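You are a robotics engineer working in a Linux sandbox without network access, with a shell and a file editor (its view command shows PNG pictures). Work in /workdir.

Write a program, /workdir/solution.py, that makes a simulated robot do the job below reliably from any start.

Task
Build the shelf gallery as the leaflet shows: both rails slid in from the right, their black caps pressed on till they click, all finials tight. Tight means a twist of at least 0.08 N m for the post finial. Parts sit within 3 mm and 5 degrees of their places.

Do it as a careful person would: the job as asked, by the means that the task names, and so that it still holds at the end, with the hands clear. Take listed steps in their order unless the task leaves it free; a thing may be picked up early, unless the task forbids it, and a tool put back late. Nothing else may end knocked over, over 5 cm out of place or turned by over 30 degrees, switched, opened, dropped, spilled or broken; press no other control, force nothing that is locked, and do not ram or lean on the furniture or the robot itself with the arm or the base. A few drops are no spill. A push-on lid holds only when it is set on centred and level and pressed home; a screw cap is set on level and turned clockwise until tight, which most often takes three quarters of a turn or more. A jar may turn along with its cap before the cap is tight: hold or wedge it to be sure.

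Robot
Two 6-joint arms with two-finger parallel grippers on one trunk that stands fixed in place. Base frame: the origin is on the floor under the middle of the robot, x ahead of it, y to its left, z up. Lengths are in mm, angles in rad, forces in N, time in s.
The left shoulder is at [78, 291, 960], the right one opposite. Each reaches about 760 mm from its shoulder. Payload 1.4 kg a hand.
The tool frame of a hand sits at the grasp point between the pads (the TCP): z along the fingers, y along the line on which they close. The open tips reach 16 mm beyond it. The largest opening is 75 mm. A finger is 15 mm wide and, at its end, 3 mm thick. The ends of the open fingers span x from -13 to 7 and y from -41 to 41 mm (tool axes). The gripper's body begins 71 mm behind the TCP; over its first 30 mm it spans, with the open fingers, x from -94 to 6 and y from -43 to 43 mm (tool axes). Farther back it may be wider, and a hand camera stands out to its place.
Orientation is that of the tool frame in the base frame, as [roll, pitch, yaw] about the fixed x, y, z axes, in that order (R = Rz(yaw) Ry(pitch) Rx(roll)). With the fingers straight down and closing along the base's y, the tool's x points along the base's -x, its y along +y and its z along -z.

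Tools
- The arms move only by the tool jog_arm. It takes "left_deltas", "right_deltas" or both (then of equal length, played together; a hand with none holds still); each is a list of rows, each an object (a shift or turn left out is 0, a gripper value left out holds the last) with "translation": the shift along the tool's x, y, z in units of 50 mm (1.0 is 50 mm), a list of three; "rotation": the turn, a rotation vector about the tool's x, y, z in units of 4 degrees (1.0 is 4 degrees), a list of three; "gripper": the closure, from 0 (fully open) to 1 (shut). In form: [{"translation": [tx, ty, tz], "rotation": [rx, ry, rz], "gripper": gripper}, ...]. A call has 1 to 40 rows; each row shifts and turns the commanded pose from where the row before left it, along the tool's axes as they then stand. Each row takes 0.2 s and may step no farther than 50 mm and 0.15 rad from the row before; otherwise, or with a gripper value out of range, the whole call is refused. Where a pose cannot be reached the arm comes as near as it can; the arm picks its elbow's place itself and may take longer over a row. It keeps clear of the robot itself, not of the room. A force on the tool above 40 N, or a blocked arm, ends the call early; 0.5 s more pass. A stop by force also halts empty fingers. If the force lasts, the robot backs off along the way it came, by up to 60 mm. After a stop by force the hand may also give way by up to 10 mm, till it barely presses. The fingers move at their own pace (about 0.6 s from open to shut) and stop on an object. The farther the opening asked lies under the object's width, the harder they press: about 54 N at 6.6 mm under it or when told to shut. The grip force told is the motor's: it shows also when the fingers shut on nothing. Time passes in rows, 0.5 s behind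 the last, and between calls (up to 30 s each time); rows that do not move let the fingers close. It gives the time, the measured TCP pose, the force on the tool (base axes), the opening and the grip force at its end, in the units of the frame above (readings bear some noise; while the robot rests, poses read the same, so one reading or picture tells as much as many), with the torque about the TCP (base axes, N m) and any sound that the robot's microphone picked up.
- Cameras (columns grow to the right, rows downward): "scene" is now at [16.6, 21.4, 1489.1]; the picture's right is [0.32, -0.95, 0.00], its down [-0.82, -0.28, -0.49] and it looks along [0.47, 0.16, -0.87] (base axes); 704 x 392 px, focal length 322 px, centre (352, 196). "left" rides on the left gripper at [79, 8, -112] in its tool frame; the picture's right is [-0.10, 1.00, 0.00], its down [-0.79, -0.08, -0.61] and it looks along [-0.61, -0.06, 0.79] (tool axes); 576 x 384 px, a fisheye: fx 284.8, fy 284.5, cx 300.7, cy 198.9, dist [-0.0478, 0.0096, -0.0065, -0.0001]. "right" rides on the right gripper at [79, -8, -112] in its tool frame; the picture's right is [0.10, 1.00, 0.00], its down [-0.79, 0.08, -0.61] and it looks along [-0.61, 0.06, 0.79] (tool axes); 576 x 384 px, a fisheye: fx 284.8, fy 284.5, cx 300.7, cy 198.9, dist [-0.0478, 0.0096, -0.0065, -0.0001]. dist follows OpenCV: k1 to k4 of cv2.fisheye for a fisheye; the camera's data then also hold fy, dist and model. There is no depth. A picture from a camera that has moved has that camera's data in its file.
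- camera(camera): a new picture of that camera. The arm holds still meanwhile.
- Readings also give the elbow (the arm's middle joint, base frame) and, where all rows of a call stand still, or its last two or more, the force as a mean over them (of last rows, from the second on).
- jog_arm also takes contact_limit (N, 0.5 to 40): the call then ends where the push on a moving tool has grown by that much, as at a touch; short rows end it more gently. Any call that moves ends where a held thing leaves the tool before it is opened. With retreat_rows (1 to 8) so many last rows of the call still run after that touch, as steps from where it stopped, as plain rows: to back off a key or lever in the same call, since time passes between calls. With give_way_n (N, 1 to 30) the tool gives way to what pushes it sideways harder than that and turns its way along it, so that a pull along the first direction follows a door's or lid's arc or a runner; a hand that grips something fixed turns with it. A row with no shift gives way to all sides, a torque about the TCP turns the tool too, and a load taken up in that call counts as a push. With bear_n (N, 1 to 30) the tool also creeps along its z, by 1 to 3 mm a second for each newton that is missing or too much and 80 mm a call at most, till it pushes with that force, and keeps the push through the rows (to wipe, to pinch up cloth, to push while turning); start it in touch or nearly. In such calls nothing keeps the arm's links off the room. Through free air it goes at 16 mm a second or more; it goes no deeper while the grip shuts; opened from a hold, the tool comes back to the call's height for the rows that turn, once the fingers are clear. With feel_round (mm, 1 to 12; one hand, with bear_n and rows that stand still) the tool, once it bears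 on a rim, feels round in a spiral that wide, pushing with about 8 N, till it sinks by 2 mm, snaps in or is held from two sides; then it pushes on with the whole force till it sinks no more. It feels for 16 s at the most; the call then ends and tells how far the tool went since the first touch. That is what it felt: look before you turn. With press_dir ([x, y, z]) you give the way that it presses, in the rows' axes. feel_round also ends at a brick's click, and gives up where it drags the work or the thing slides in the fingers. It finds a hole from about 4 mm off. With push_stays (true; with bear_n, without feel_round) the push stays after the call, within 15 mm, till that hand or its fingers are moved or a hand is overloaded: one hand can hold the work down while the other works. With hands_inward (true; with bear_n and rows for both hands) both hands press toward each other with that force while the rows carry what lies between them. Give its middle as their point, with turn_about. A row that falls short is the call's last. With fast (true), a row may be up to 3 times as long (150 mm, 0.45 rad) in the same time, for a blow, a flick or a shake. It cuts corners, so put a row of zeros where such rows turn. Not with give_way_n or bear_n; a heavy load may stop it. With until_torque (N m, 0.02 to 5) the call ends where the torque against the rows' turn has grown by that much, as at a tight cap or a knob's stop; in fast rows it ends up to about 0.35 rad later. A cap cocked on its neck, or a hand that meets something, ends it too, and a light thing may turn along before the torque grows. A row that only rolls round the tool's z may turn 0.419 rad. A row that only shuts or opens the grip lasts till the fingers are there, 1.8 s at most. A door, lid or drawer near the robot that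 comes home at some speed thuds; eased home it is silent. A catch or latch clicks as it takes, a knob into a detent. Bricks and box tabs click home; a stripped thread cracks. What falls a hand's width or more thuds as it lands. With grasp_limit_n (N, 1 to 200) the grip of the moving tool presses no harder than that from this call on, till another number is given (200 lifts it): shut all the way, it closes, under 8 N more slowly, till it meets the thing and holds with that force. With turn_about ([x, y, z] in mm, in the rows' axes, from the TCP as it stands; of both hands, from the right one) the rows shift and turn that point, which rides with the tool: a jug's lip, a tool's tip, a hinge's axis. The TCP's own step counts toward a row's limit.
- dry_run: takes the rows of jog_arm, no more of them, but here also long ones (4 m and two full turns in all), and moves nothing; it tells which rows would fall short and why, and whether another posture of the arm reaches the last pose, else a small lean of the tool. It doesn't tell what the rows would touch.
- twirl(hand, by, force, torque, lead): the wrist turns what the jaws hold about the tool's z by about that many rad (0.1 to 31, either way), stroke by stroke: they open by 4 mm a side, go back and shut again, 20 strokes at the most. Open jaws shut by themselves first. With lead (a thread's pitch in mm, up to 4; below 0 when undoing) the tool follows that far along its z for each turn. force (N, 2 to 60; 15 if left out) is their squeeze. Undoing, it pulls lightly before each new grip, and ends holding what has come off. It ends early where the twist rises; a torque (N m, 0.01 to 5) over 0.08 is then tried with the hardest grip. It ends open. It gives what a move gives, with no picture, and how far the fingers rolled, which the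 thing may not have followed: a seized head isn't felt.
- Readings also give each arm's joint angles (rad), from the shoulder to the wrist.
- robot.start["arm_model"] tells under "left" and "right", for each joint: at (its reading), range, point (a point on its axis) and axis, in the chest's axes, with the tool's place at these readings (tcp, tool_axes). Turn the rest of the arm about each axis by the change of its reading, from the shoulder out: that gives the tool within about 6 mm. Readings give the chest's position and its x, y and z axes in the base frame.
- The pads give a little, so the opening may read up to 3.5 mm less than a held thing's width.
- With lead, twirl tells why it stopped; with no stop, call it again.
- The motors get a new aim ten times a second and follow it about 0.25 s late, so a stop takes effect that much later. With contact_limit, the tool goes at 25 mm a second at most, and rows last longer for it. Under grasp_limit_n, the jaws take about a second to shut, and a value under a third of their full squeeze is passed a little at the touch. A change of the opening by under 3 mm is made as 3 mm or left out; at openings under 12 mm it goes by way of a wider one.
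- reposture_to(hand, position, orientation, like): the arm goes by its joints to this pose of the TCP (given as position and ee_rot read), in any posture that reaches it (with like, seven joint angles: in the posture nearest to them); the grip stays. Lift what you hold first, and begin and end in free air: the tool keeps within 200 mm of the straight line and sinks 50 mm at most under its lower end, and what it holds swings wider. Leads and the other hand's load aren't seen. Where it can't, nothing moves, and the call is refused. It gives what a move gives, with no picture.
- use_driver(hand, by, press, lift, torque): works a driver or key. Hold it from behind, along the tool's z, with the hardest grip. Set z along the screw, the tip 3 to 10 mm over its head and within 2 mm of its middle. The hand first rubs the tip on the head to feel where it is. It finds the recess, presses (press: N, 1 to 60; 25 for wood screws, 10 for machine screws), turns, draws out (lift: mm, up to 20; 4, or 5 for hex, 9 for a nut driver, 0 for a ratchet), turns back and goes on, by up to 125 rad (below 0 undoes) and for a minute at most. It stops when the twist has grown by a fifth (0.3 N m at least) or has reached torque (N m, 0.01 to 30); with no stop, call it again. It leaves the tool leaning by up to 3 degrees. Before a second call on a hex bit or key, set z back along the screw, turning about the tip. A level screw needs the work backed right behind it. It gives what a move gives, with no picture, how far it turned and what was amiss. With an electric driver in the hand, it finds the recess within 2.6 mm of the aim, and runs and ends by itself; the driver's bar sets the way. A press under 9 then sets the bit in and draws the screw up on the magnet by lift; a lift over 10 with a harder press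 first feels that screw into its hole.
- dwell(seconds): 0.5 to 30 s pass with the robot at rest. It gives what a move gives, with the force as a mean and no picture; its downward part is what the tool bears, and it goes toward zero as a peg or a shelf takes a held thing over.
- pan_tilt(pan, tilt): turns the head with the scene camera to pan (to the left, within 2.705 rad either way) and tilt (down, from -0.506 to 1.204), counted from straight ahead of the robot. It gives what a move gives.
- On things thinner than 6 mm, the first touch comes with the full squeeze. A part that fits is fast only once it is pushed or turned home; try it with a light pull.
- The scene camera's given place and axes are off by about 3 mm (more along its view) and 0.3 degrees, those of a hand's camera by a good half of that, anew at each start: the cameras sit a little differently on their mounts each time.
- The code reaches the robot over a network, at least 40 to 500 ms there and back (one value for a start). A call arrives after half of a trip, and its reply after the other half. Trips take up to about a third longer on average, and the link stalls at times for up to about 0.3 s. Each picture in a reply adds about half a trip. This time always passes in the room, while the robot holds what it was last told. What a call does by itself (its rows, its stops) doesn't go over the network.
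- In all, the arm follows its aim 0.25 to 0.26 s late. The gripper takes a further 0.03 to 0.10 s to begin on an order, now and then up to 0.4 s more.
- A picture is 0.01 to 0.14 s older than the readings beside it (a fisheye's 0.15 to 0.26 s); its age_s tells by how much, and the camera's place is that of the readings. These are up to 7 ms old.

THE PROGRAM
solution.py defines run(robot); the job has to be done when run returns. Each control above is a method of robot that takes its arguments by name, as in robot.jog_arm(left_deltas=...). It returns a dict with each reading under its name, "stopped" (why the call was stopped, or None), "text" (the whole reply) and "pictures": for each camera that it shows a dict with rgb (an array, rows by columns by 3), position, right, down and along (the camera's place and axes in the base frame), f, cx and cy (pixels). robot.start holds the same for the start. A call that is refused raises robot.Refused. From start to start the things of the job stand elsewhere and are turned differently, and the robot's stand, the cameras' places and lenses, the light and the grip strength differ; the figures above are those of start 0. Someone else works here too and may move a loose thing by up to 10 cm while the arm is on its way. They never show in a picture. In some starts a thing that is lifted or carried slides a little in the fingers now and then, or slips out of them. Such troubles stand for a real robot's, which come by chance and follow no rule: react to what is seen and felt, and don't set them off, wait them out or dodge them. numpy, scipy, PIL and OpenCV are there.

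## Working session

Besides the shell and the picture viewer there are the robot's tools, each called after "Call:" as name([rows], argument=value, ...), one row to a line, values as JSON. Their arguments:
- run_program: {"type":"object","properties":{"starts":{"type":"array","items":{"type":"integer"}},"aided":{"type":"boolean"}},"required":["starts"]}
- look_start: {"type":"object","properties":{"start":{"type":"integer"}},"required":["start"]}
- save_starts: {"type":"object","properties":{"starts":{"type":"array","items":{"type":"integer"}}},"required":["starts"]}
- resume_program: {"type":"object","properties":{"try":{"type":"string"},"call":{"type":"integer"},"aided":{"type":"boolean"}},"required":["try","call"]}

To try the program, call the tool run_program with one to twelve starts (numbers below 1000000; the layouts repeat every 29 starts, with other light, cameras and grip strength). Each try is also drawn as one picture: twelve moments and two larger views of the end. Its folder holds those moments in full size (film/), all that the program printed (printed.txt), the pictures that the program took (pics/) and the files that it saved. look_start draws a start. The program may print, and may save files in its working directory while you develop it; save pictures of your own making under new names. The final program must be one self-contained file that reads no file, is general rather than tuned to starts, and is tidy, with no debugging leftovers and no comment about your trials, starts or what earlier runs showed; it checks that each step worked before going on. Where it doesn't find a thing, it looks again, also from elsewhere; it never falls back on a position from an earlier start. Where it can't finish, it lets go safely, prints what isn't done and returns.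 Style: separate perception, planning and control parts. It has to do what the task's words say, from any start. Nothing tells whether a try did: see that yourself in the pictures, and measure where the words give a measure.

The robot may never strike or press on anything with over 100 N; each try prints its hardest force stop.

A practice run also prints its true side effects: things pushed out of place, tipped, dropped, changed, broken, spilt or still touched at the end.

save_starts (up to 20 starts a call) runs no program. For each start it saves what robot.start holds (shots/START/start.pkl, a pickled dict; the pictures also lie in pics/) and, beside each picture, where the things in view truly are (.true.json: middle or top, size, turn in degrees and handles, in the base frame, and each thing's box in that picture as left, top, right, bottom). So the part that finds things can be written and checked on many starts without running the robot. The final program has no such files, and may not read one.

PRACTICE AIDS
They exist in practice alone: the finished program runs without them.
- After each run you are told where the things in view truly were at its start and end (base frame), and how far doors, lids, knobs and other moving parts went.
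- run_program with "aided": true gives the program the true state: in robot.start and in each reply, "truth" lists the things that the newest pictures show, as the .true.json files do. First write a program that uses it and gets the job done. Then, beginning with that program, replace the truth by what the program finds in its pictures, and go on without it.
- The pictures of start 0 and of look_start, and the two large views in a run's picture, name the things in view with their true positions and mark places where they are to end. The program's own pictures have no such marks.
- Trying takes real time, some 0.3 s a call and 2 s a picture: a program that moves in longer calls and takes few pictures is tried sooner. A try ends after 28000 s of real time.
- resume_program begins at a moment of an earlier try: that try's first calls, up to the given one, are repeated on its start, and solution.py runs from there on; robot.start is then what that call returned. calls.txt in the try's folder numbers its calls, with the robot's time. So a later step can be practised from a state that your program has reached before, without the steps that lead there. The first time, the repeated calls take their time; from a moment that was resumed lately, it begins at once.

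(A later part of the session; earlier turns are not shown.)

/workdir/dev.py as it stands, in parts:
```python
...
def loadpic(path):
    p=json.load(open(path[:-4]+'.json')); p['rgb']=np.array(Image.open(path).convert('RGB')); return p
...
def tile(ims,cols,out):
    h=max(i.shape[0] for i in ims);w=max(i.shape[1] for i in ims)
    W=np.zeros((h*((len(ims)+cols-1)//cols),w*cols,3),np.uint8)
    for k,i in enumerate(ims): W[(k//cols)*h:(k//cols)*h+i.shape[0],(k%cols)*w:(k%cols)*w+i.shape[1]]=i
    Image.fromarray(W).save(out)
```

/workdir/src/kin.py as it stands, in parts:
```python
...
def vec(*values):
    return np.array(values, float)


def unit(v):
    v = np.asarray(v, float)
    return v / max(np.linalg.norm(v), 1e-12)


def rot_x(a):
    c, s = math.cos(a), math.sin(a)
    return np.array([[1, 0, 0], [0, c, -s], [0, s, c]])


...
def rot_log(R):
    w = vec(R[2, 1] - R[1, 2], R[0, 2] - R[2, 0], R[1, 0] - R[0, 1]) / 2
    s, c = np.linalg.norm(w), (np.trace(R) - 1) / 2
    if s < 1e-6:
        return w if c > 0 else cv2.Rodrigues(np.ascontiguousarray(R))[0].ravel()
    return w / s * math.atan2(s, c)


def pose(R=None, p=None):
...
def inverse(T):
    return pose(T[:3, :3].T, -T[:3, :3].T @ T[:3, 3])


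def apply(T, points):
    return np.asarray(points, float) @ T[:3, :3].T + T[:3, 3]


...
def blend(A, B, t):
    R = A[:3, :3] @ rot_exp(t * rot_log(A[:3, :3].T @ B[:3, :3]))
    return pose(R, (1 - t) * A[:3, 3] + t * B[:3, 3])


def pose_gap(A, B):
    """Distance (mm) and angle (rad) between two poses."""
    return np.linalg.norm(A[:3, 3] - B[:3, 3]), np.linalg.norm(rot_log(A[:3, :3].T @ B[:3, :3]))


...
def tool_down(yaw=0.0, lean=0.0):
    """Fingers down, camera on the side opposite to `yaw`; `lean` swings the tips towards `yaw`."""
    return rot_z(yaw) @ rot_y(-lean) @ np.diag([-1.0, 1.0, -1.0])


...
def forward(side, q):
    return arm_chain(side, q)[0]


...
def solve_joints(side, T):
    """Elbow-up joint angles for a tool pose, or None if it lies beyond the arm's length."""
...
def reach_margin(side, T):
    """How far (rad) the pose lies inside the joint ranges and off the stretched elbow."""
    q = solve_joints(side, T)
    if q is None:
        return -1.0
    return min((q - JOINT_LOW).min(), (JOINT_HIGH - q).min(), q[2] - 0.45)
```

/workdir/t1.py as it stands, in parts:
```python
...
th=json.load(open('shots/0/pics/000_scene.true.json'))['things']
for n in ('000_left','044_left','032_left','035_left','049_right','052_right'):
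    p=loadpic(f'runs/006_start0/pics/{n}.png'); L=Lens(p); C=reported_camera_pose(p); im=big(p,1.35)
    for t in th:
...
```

View /workdir/v/a.png

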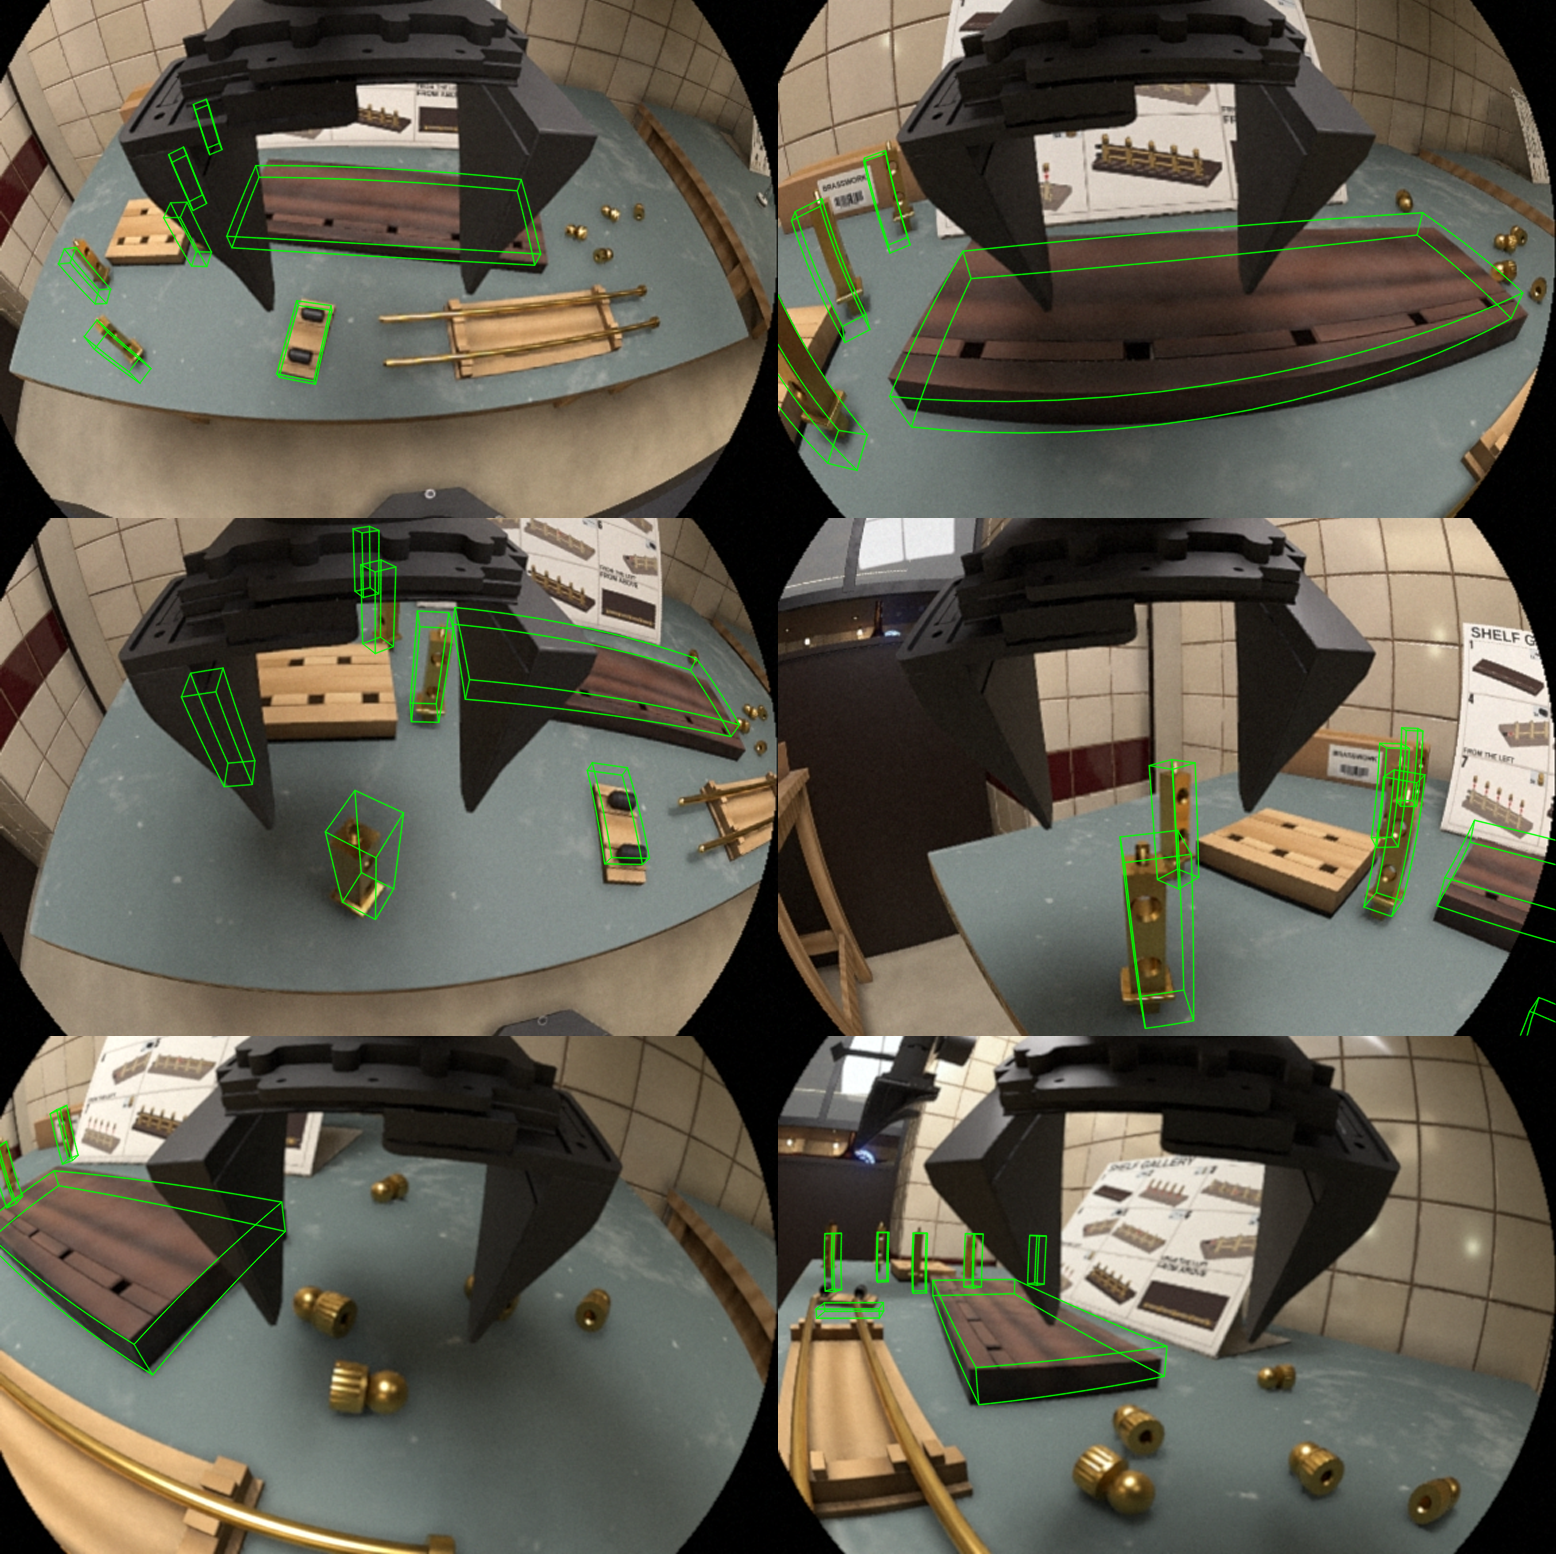

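```bash
cd /workdir; cat src/kin.py src/cam.py > solution.py; cat >> solution.py <<'E'

import os, time, pickle
from scipy.spatial.transform import Rotation as Rot
def rd(r, side):
    return pose(Rot.from_euler('xyz', r[side+'_ee_rot']).as_matrix(), r[side+'_position'])
def rows(A,B,grip=None,step=40,rstep=0.14):
    d,a=pose_gap(A,B); n=max(1,int(math.ceil(max(d/step,a/rstep))))
    out=[];P=A
    for i in range(1,n+1):
        Q=blend(A,B,i/n); D=inverse(P)@Q; P=Q
        r={'translation':(D[:3,3]/50).tolist(),'rotation':(rot_log(D[:3,:3])/math.radians(4)).tolist()}
        if grip is not None: r['gripper']=grip
        out.append(r)
    return out
def run(robot):
    np.set_printoptions(precision=3,suppress=True,linewidth=150)
    cmd={s:rd(robot.start,s) for s in ('left','right')}
    log=[]
    rng=np.random.default_rng(1)
    b=[t for t in robot.start['truth'] if 'board' in t['name']][0]
    bc=np.array(b['centre'])
    def go(side,T,grip=None):
        r=robot.jog_arm(**{side+'_deltas':rows(cmd[side],T,grip)+[{}]}); cmd[side]=T
        if r['stopped']: print('STOP',r['stopped'])
        return r
    def gq(side,q,tag,grip=None):
        r=go(side,forward(side,q),grip)
        p=robot.camera(camera=side)['pictures'][side]
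        log.append(dict(side=side,tag=tag,qc=q.copy(),r={k:v for k,v in r.items() if k not in('truth','pictures')},p=p))
    park={'left':pose(tool_down(0.9),vec(250,550,1000)),'right':pose(tool_down(-0.9),vec(250,-550,1000))}
    for s in park: go(s,park[s])
    for side in ('left','right'):
        sg=1 if side=='left' else -1
        T=pose(tool_down(-0.5*sg,0.3),vec(bc[0]-90,bc[1]+60*sg,900))
        go(side,T); q0=solve_joints(side,T)
        for j in range(6):
            for d in (0.06,0.12,0.10,0.06,0,-0.06,-0.12,-0.10,-0.06,0) if side=='left' else (0.1,0,-0.1,0):
                q=q0.copy(); q[j]+=d; gq(side,q,f'j{j}')
        n=0
        while n<40:
            T=pose(tool_down(rng.uniform(-1.7,1.7),rng.uniform(-0.3,0.9))@rot_x(rng.uniform(-.4,.4)),bc+vec(rng.uniform(-170,20),rng.uniform(-160,160),rng.uniform(125,190)))
            if reach_margin(side,T)<0.08: continue
            if min(reach_margin(side,blend(cmd[side],T,t)) for t in np.linspace(0,1,12))<0.03: continue
            if apply(T,vec(100,0,-112))[2]<880: continue
            d=bc-apply(T,vec(79,0,-112)); d=unit(T[:3,:3].T@d)
            if d[2]<0.8 or d[0]>-0.1: continue
            gq(side,solve_joints(side,T),'rand',grip=[0,0,0,0.4,0.7,0.9,1][n%7] if n>25 else 0); n+=1
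        go(side,park[side],0)
    p=robot.camera(camera='scene')['pictures']['scene']
    pickle.dump(dict(log=log,truth=robot.start['truth'],scene=p),open('cal.pkl','wb'))
E
cat > t2.py <<'E'
from dev import *
# log-chroma pictures
ims=[]
for s in (0,3,6,8,12,17,21,27):
    p=loadpic(f'shots/{s}/pics/000_left.png'); a=cv2.GaussianBlur(p['rgb'].astype(np.float32),(0,0),0.7)+6
    l=np.log(a); u=l[...,0]-l[...,1]; v=l[...,1]-l[...,2]
    H=np.histogram2d(v.ravel(),u.ravel(),bins=(128,96),range=((-.4,1.6),(-.5,1.)))[0]
    H=np.log1p(H); H=(255*H/H.max()).astype(np.uint8); H=cv2.resize(cv2.applyColorMap(H,cv2.COLORMAP_JET)[::-1,:,::-1],(288,384),interpolation=cv2.INTER_NEAREST).copy()
    cv2.line(H,(96,0),(96,384),(255,255,255)); cv2.line(H,(0,307),(288,307),(255,255,255))
    ims.append(np.hstack([p['rgb'][::-1,::-1],H]))
tile(ims,2,'v/a.png')
E
python3 t2.py
```

```text
(no output)
```

Call:
run_program(starts=[0,2,8], aided=true)

```text
start 0: the program crashed; ended at 283 s after 205 calls; force stops 0; side effects: none; picture: runs/007_start0/film.png
truly, at the start (base frame, mm): oak shelf board middle [568.0, 107.0, 742.0], turned -100.0 degrees; gallery post middle [630.0, 388.0, 778.0], turned 119.0 degrees; gallery post middle [767.0, 388.0, 778.0], turned -156.0 degrees; gallery post middle [359.0, 424.0, 778.0], turned 55.0 degrees; gallery post middle [467.0, 518.0, 778.0], turned 90.0 degrees; gallery post middle [519.0, 359.0, 778.0], turned 173.0 degrees; gallery rail middle [358.0, -45.0, 750.0], turned -179.0 degrees; gallery rail middle [408.0, -44.0, 750.0], turned -179.0 degrees; post finial middle [482.0, -187.0, 740.0], turned -82.0 degrees; post finial middle [525.0, -151.0, 740.0], turned 68.0 degrees; post finial middle [564.0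, -239.0, 740.0], turned 49.0 degrees; post finial middle [686.0, -158.0, 740.0], turned 144.0 degrees; post finial middle [570.0, -313.0, 740.0], turned -33.0 degrees; rail end cap middle [365.0, 221.0, 746.0], turned 166.0 degrees; rail end cap middle [414.0, 209.0, 746.0], turned 166.0 degrees; end cap rest middle [391.0, 215.0, 735.0], turned -104.0 degrees
truly, at the end (base frame, mm): oak shelf board middle [568.0, 107.0, 742.0], turned -100.0 degrees; gallery post middle [630.0, 388.0, 778.0], turned 119.0 degrees; gallery post middle [767.0, 388.0, 778.0], turned -156.0 degrees; gallery post middle [359.0, 424.0, 778.0], turned 55.0 degrees; gallery post middle [467.0, 518.0, 778.0], turned 90.0 degrees; gallery post middle [519.0, 359.0, 778.0], turned 173.0 degrees; gallery rail middle [358.0, -45.0, 750.0], turned -179.0 degrees; gallery rail middle [408.0, -44.0, 750.0], turned -179.0 degrees; post finial middle [482.0, -187.0, 740.0], turned -82.0 degrees; post finial middle [525.0, -151.0, 740.0], turned 68.0 degrees; post finial middle [564.0, -239.0, 740.0], turned 49.0 degrees; post finial middle [686.0, -158.0, 740.0], turned 144.0 degrees; rail end cap middle [365.0, 221.0, 746.0], turned 166.0 degrees; rail end cap middle [414.0, 209.0, 746.0], turned 166.0 degrees; rail rest middle [384.0, -48.0, 740.0], turned -89.0 degrees; end cap rest middle [391.0, 215.0, 735.0], turned -104.0 degrees
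Traceback (most recent call last):
  File "solution.py", line 244, in run
    q=q0.copy(); q[j]+=d; gq(side,q,f'j{j}')
      ^^^^^^^
AttributeError: 'NoneType' object has no attribute 'copy'

start 2: the program ran to its end; ended at 451 s after 335 calls; force stops 0; side effects: none; picture: runs/007_start2/film.png
truly, at the start (base frame, mm): oak shelf board middle [496.0, 101.0, 742.0], turned -88.0 degrees; gallery post middle [627.0, 537.0, 778.0], turned -15.0 degrees; gallery post middle [315.0, 470.0, 778.0], turned 167.0 degrees; gallery post middle [681.0, 294.0, 778.0], turned 57.0 degrees; gallery post middle [614.0, 240.0, 778.0], turned 91.0 degrees; gallery post middle [372.0, 545.0, 778.0], turned 124.0 degrees; gallery rail middle [311.0, 53.0, 750.0], turned 178.0 degrees; gallery rail middle [361.0, 52.0, 750.0], turned 178.0 degrees; post finial middle [458.0, -147.0, 740.0], turned -153.0 degrees; post finial middle [410.0, -274.0, 740.0], turned -3.0 degrees; post finial middle [515.0, -266.0, 740.0], turned -170.0 degrees; post finial middle [619.0, -62.0, 740.0], turned 94.0 degrees; post finial middle [553.0, -326.0, 746.0], turned 81.0 degrees; rail end cap middle [328.0, 363.0, 746.0], turned 168.0 degrees; rail end cap middle [377.0, 352.0, 746.0], turned 168.0 degrees; end cap rest middle [354.0, 357.0, 735.0], turned -102.0 degrees
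truly, at the end (base frame, mm): oak shelf board middle [496.0, 101.0, 742.0], turned -88.0 degrees; gallery post middle [627.0, 537.0, 778.0], turned -15.0 degrees; gallery post middle [315.0, 470.0, 778.0], turned 167.0 degrees; gallery post middle [681.0, 294.0, 778.0], turned 57.0 degrees; gallery post middle [614.0, 240.0, 778.0], turned 91.0 degrees; gallery post middle [372.0, 545.0, 778.0], turned 124.0 degrees; gallery rail middle [311.0, 53.0, 750.0], turned 178.0 degrees; gallery rail middle [361.0, 52.0, 750.0], turned 178.0 degrees; post finial middle [458.0, -147.0, 740.0], turned -153.0 degrees; post finial middle [410.0, -274.0, 740.0], turned -3.0 degrees; post finial middle [515.0, -266.0, 740.0], turned -170.0 degrees; post finial middle [619.0, -62.0, 740.0], turned 94.0 degrees; post finial middle [553.0, -326.0, 746.0], turned 81.0 degrees; rail end cap middle [328.0, 363.0, 746.0], turned 168.0 degrees; rail end cap middle [377.0, 352.0, 746.0], turned 168.0 degrees; end cap rest middle [354.0, 357.0, 735.0], turned -102.0 degrees

start 8: the program ran to its end; ended at 362 s after 335 calls; force stops 0; side effects: none; picture: runs/007_start8/film.png
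truly, at the start (base frame, mm): oak shelf board middle [443.0, 186.0, 742.0], turned -88.0 degrees; gallery post middle [546.0, 429.0, 778.0], turned -80.0 degrees; gallery post middle [581.0, 283.0, 778.0], turned 81.0 degrees; gallery post middle [344.0, 618.0, 778.0], turned 85.0 degrees; gallery post middle [566.0, 355.0, 778.0], turned -121.0 degrees; gallery post middle [314.0, 330.0, 778.0], turned 69.0 degrees; gallery rail middle [245.0, 117.0, 750.0], turned 180.0 degrees; gallery rail middle [295.0, 117.0, 750.0], turned 180.0 degrees; post finial middle [530.0, -54.0, 740.0], turned -173.0 degrees; post finial middle [533.0, -131.0, 740.0], turned -162.0 degrees; post finial middle [537.0, -246.0, 740.0], turned 92.0 degrees; post finial middle [713.0, -135.0, 740.0], turned -123.0 degrees; post finial middle [533.0, -194.0, 740.0], turned -172.0 degrees; rail end cap middle [294.0, 503.0, 746.0], turned -159.0 degrees; rail end cap middle [340.0, 520.0, 746.0], turned -159.0 degrees; rail rest middle [270.0, 113.0, 740.0], turned -90.0 degrees
truly, at the end (base frame, mm): oak shelf board middle [443.0, 186.0, 742.0], turned -88.0 degrees; gallery post middle [546.0, 429.0, 778.0], turned -80.0 degrees; gallery post middle [581.0, 283.0, 778.0], turned 81.0 degrees; gallery post middle [344.0, 618.0, 778.0], turned 85.0 degrees; gallery post middle [566.0, 355.0, 778.0], turned -121.0 degrees; gallery post middle [314.0, 330.0, 778.0], turned 69.0 degrees; gallery rail middle [245.0, 117.0, 750.0], turned 180.0 degrees; gallery rail middle [295.0, 117.0, 750.0], turned 180.0 degrees; post finial middle [530.0, -54.0, 740.0], turned -173.0 degrees; post finial middle [533.0, -131.0, 740.0], turned -162.0 degrees; post finial middle [537.0, -246.0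, 740.0], turned 92.0 degrees; post finial middle [713.0, -135.0, 740.0], turned -123.0 degrees; post finial middle [533.0, -194.0, 740.0], turned -172.0 degrees; rail end cap middle [294.0, 503.0, 746.0], turned -159.0 degrees; rail end cap middle [340.0, 520.0, 746.0], turned -159.0 degrees; end cap rest middle [318.0, 512.0, 735.0], turned -69.0 degrees
```

View /workdir/v/a.png

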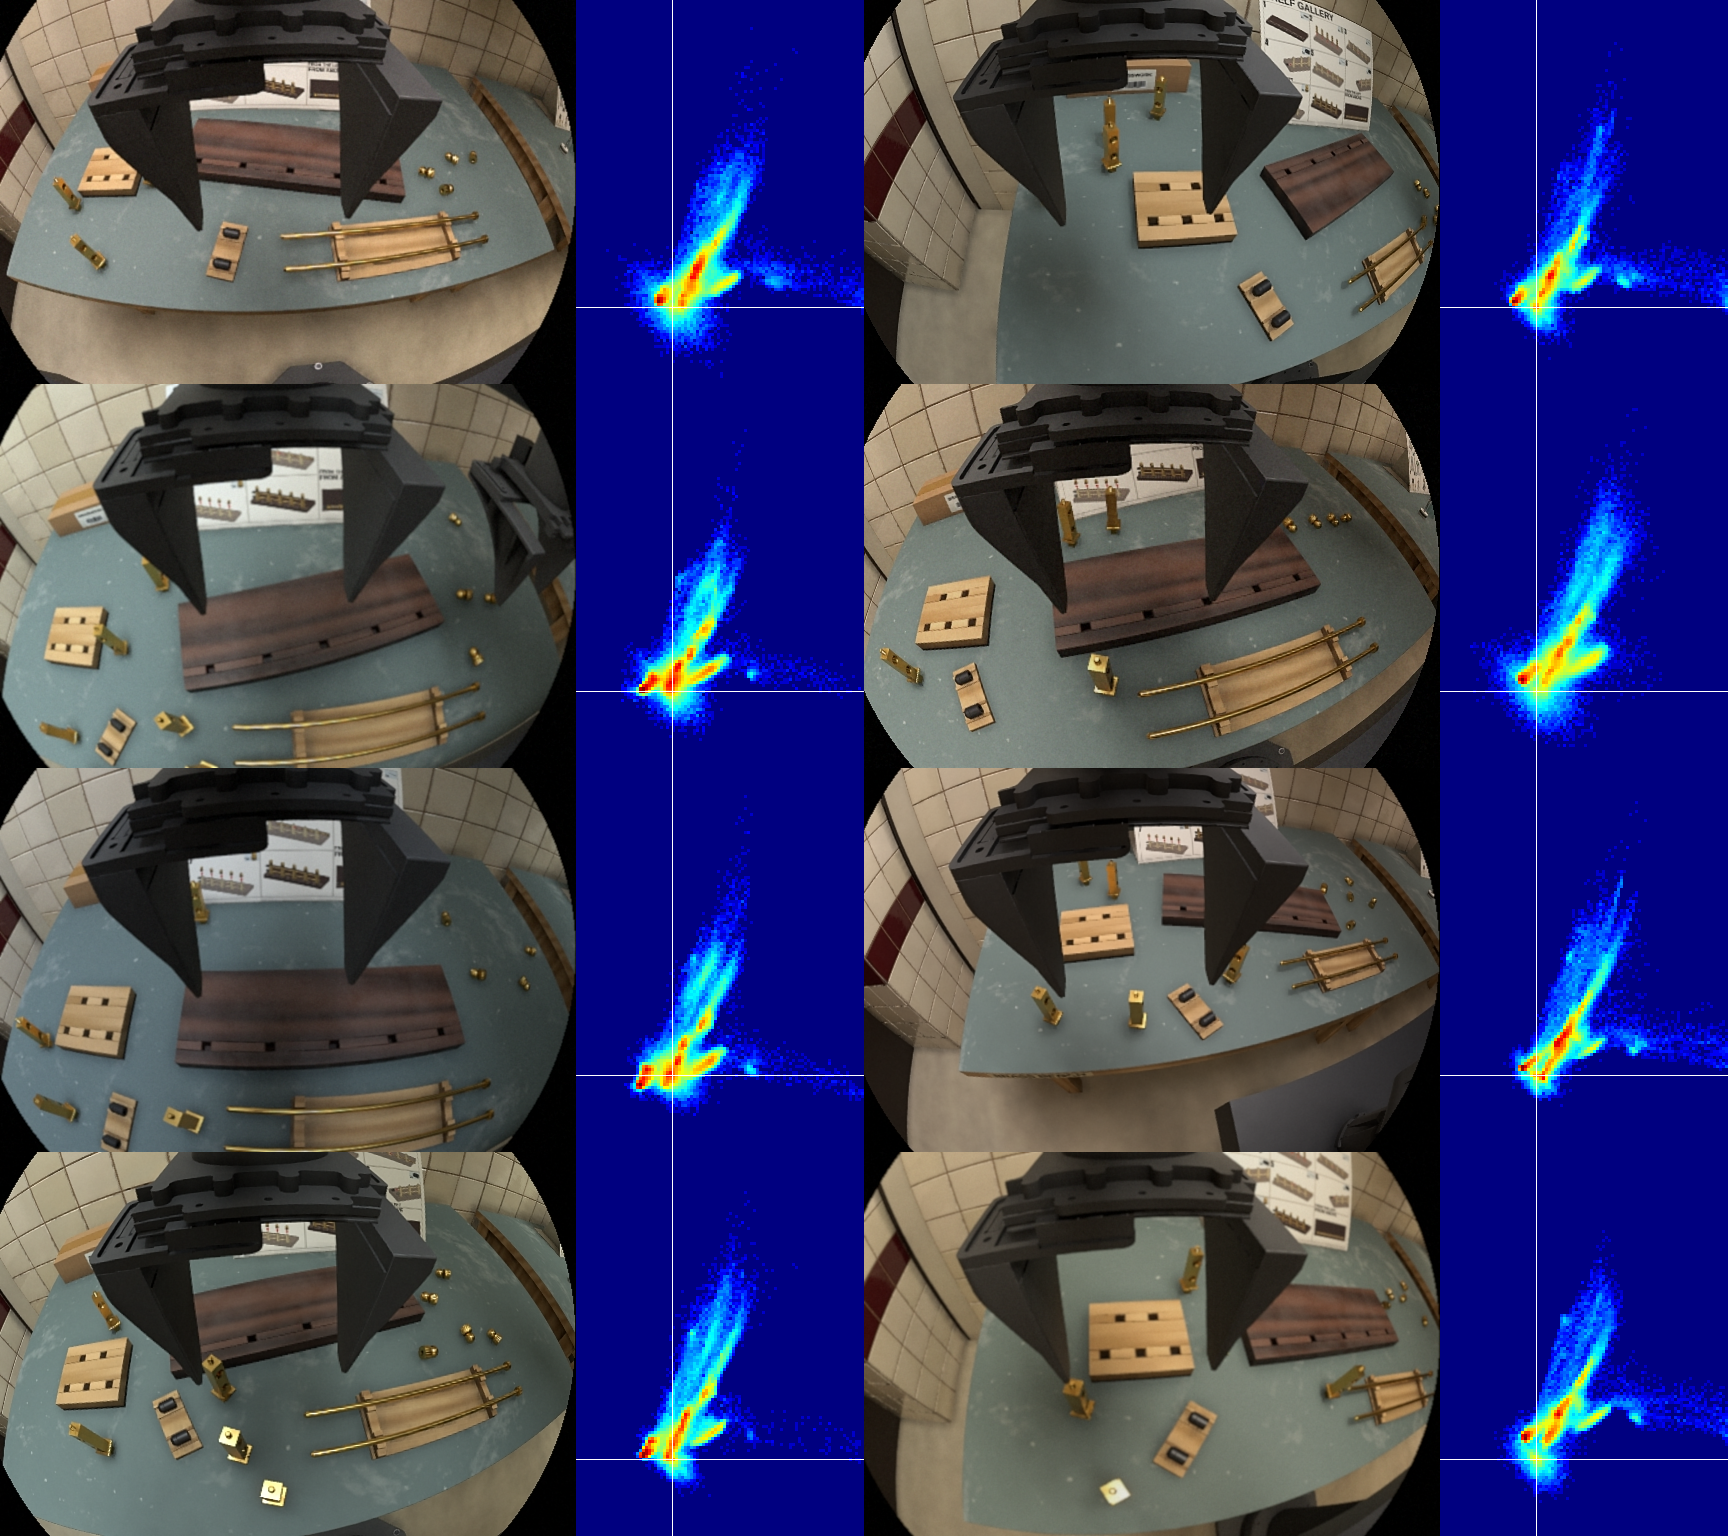

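```bash
cd /workdir; cat > t3.py <<'E'
from dev import *
def crop(n,x0,y0,w,h,s,run='006_start0'):
    p=loadpic(f'runs/{run}/pics/{n}.png'); a=p['rgb'][::-1,::-1][y0:y0+h,x0:x0+w]
    l=np.log(a.astype(np.float32)+6); u=l[...,0]-l[...,1]; v=l[...,1]-l[...,2]
    g=lambda m,lo,hi:np.repeat(np.clip((m-lo)/(hi-lo)*255,0,255).astype(np.uint8)[...,None],3,2)
    return [cv2.resize(i,None,fx=s,fy=s,interpolation=cv2.INTER_NEAREST) for i in (np.clip(a*1.5,0,255).astype(np.uint8),g(u,-.3,.5),g(v,-.1,1.1))]
a=np.hstack(crop('035_left',240,230,70,145,6)); b=np.hstack(crop('049_right',230,225,85,70,5)); 
c=np.hstack([crop('039_left',230,255,70,55,6)[0],crop('039_left',380,255,70,55,6)[0],crop('044_left',230,230,70,55,6)[0]])
W=np.zeros((870+350+330,1275,3),np.uint8); W[:870,:1260]=a; W[870:1220]=b; W[1220:,:1260]=c
Image.fromarray(W).save('v/a.png')
E
python3 t3.py
```

```text
(no output)
```

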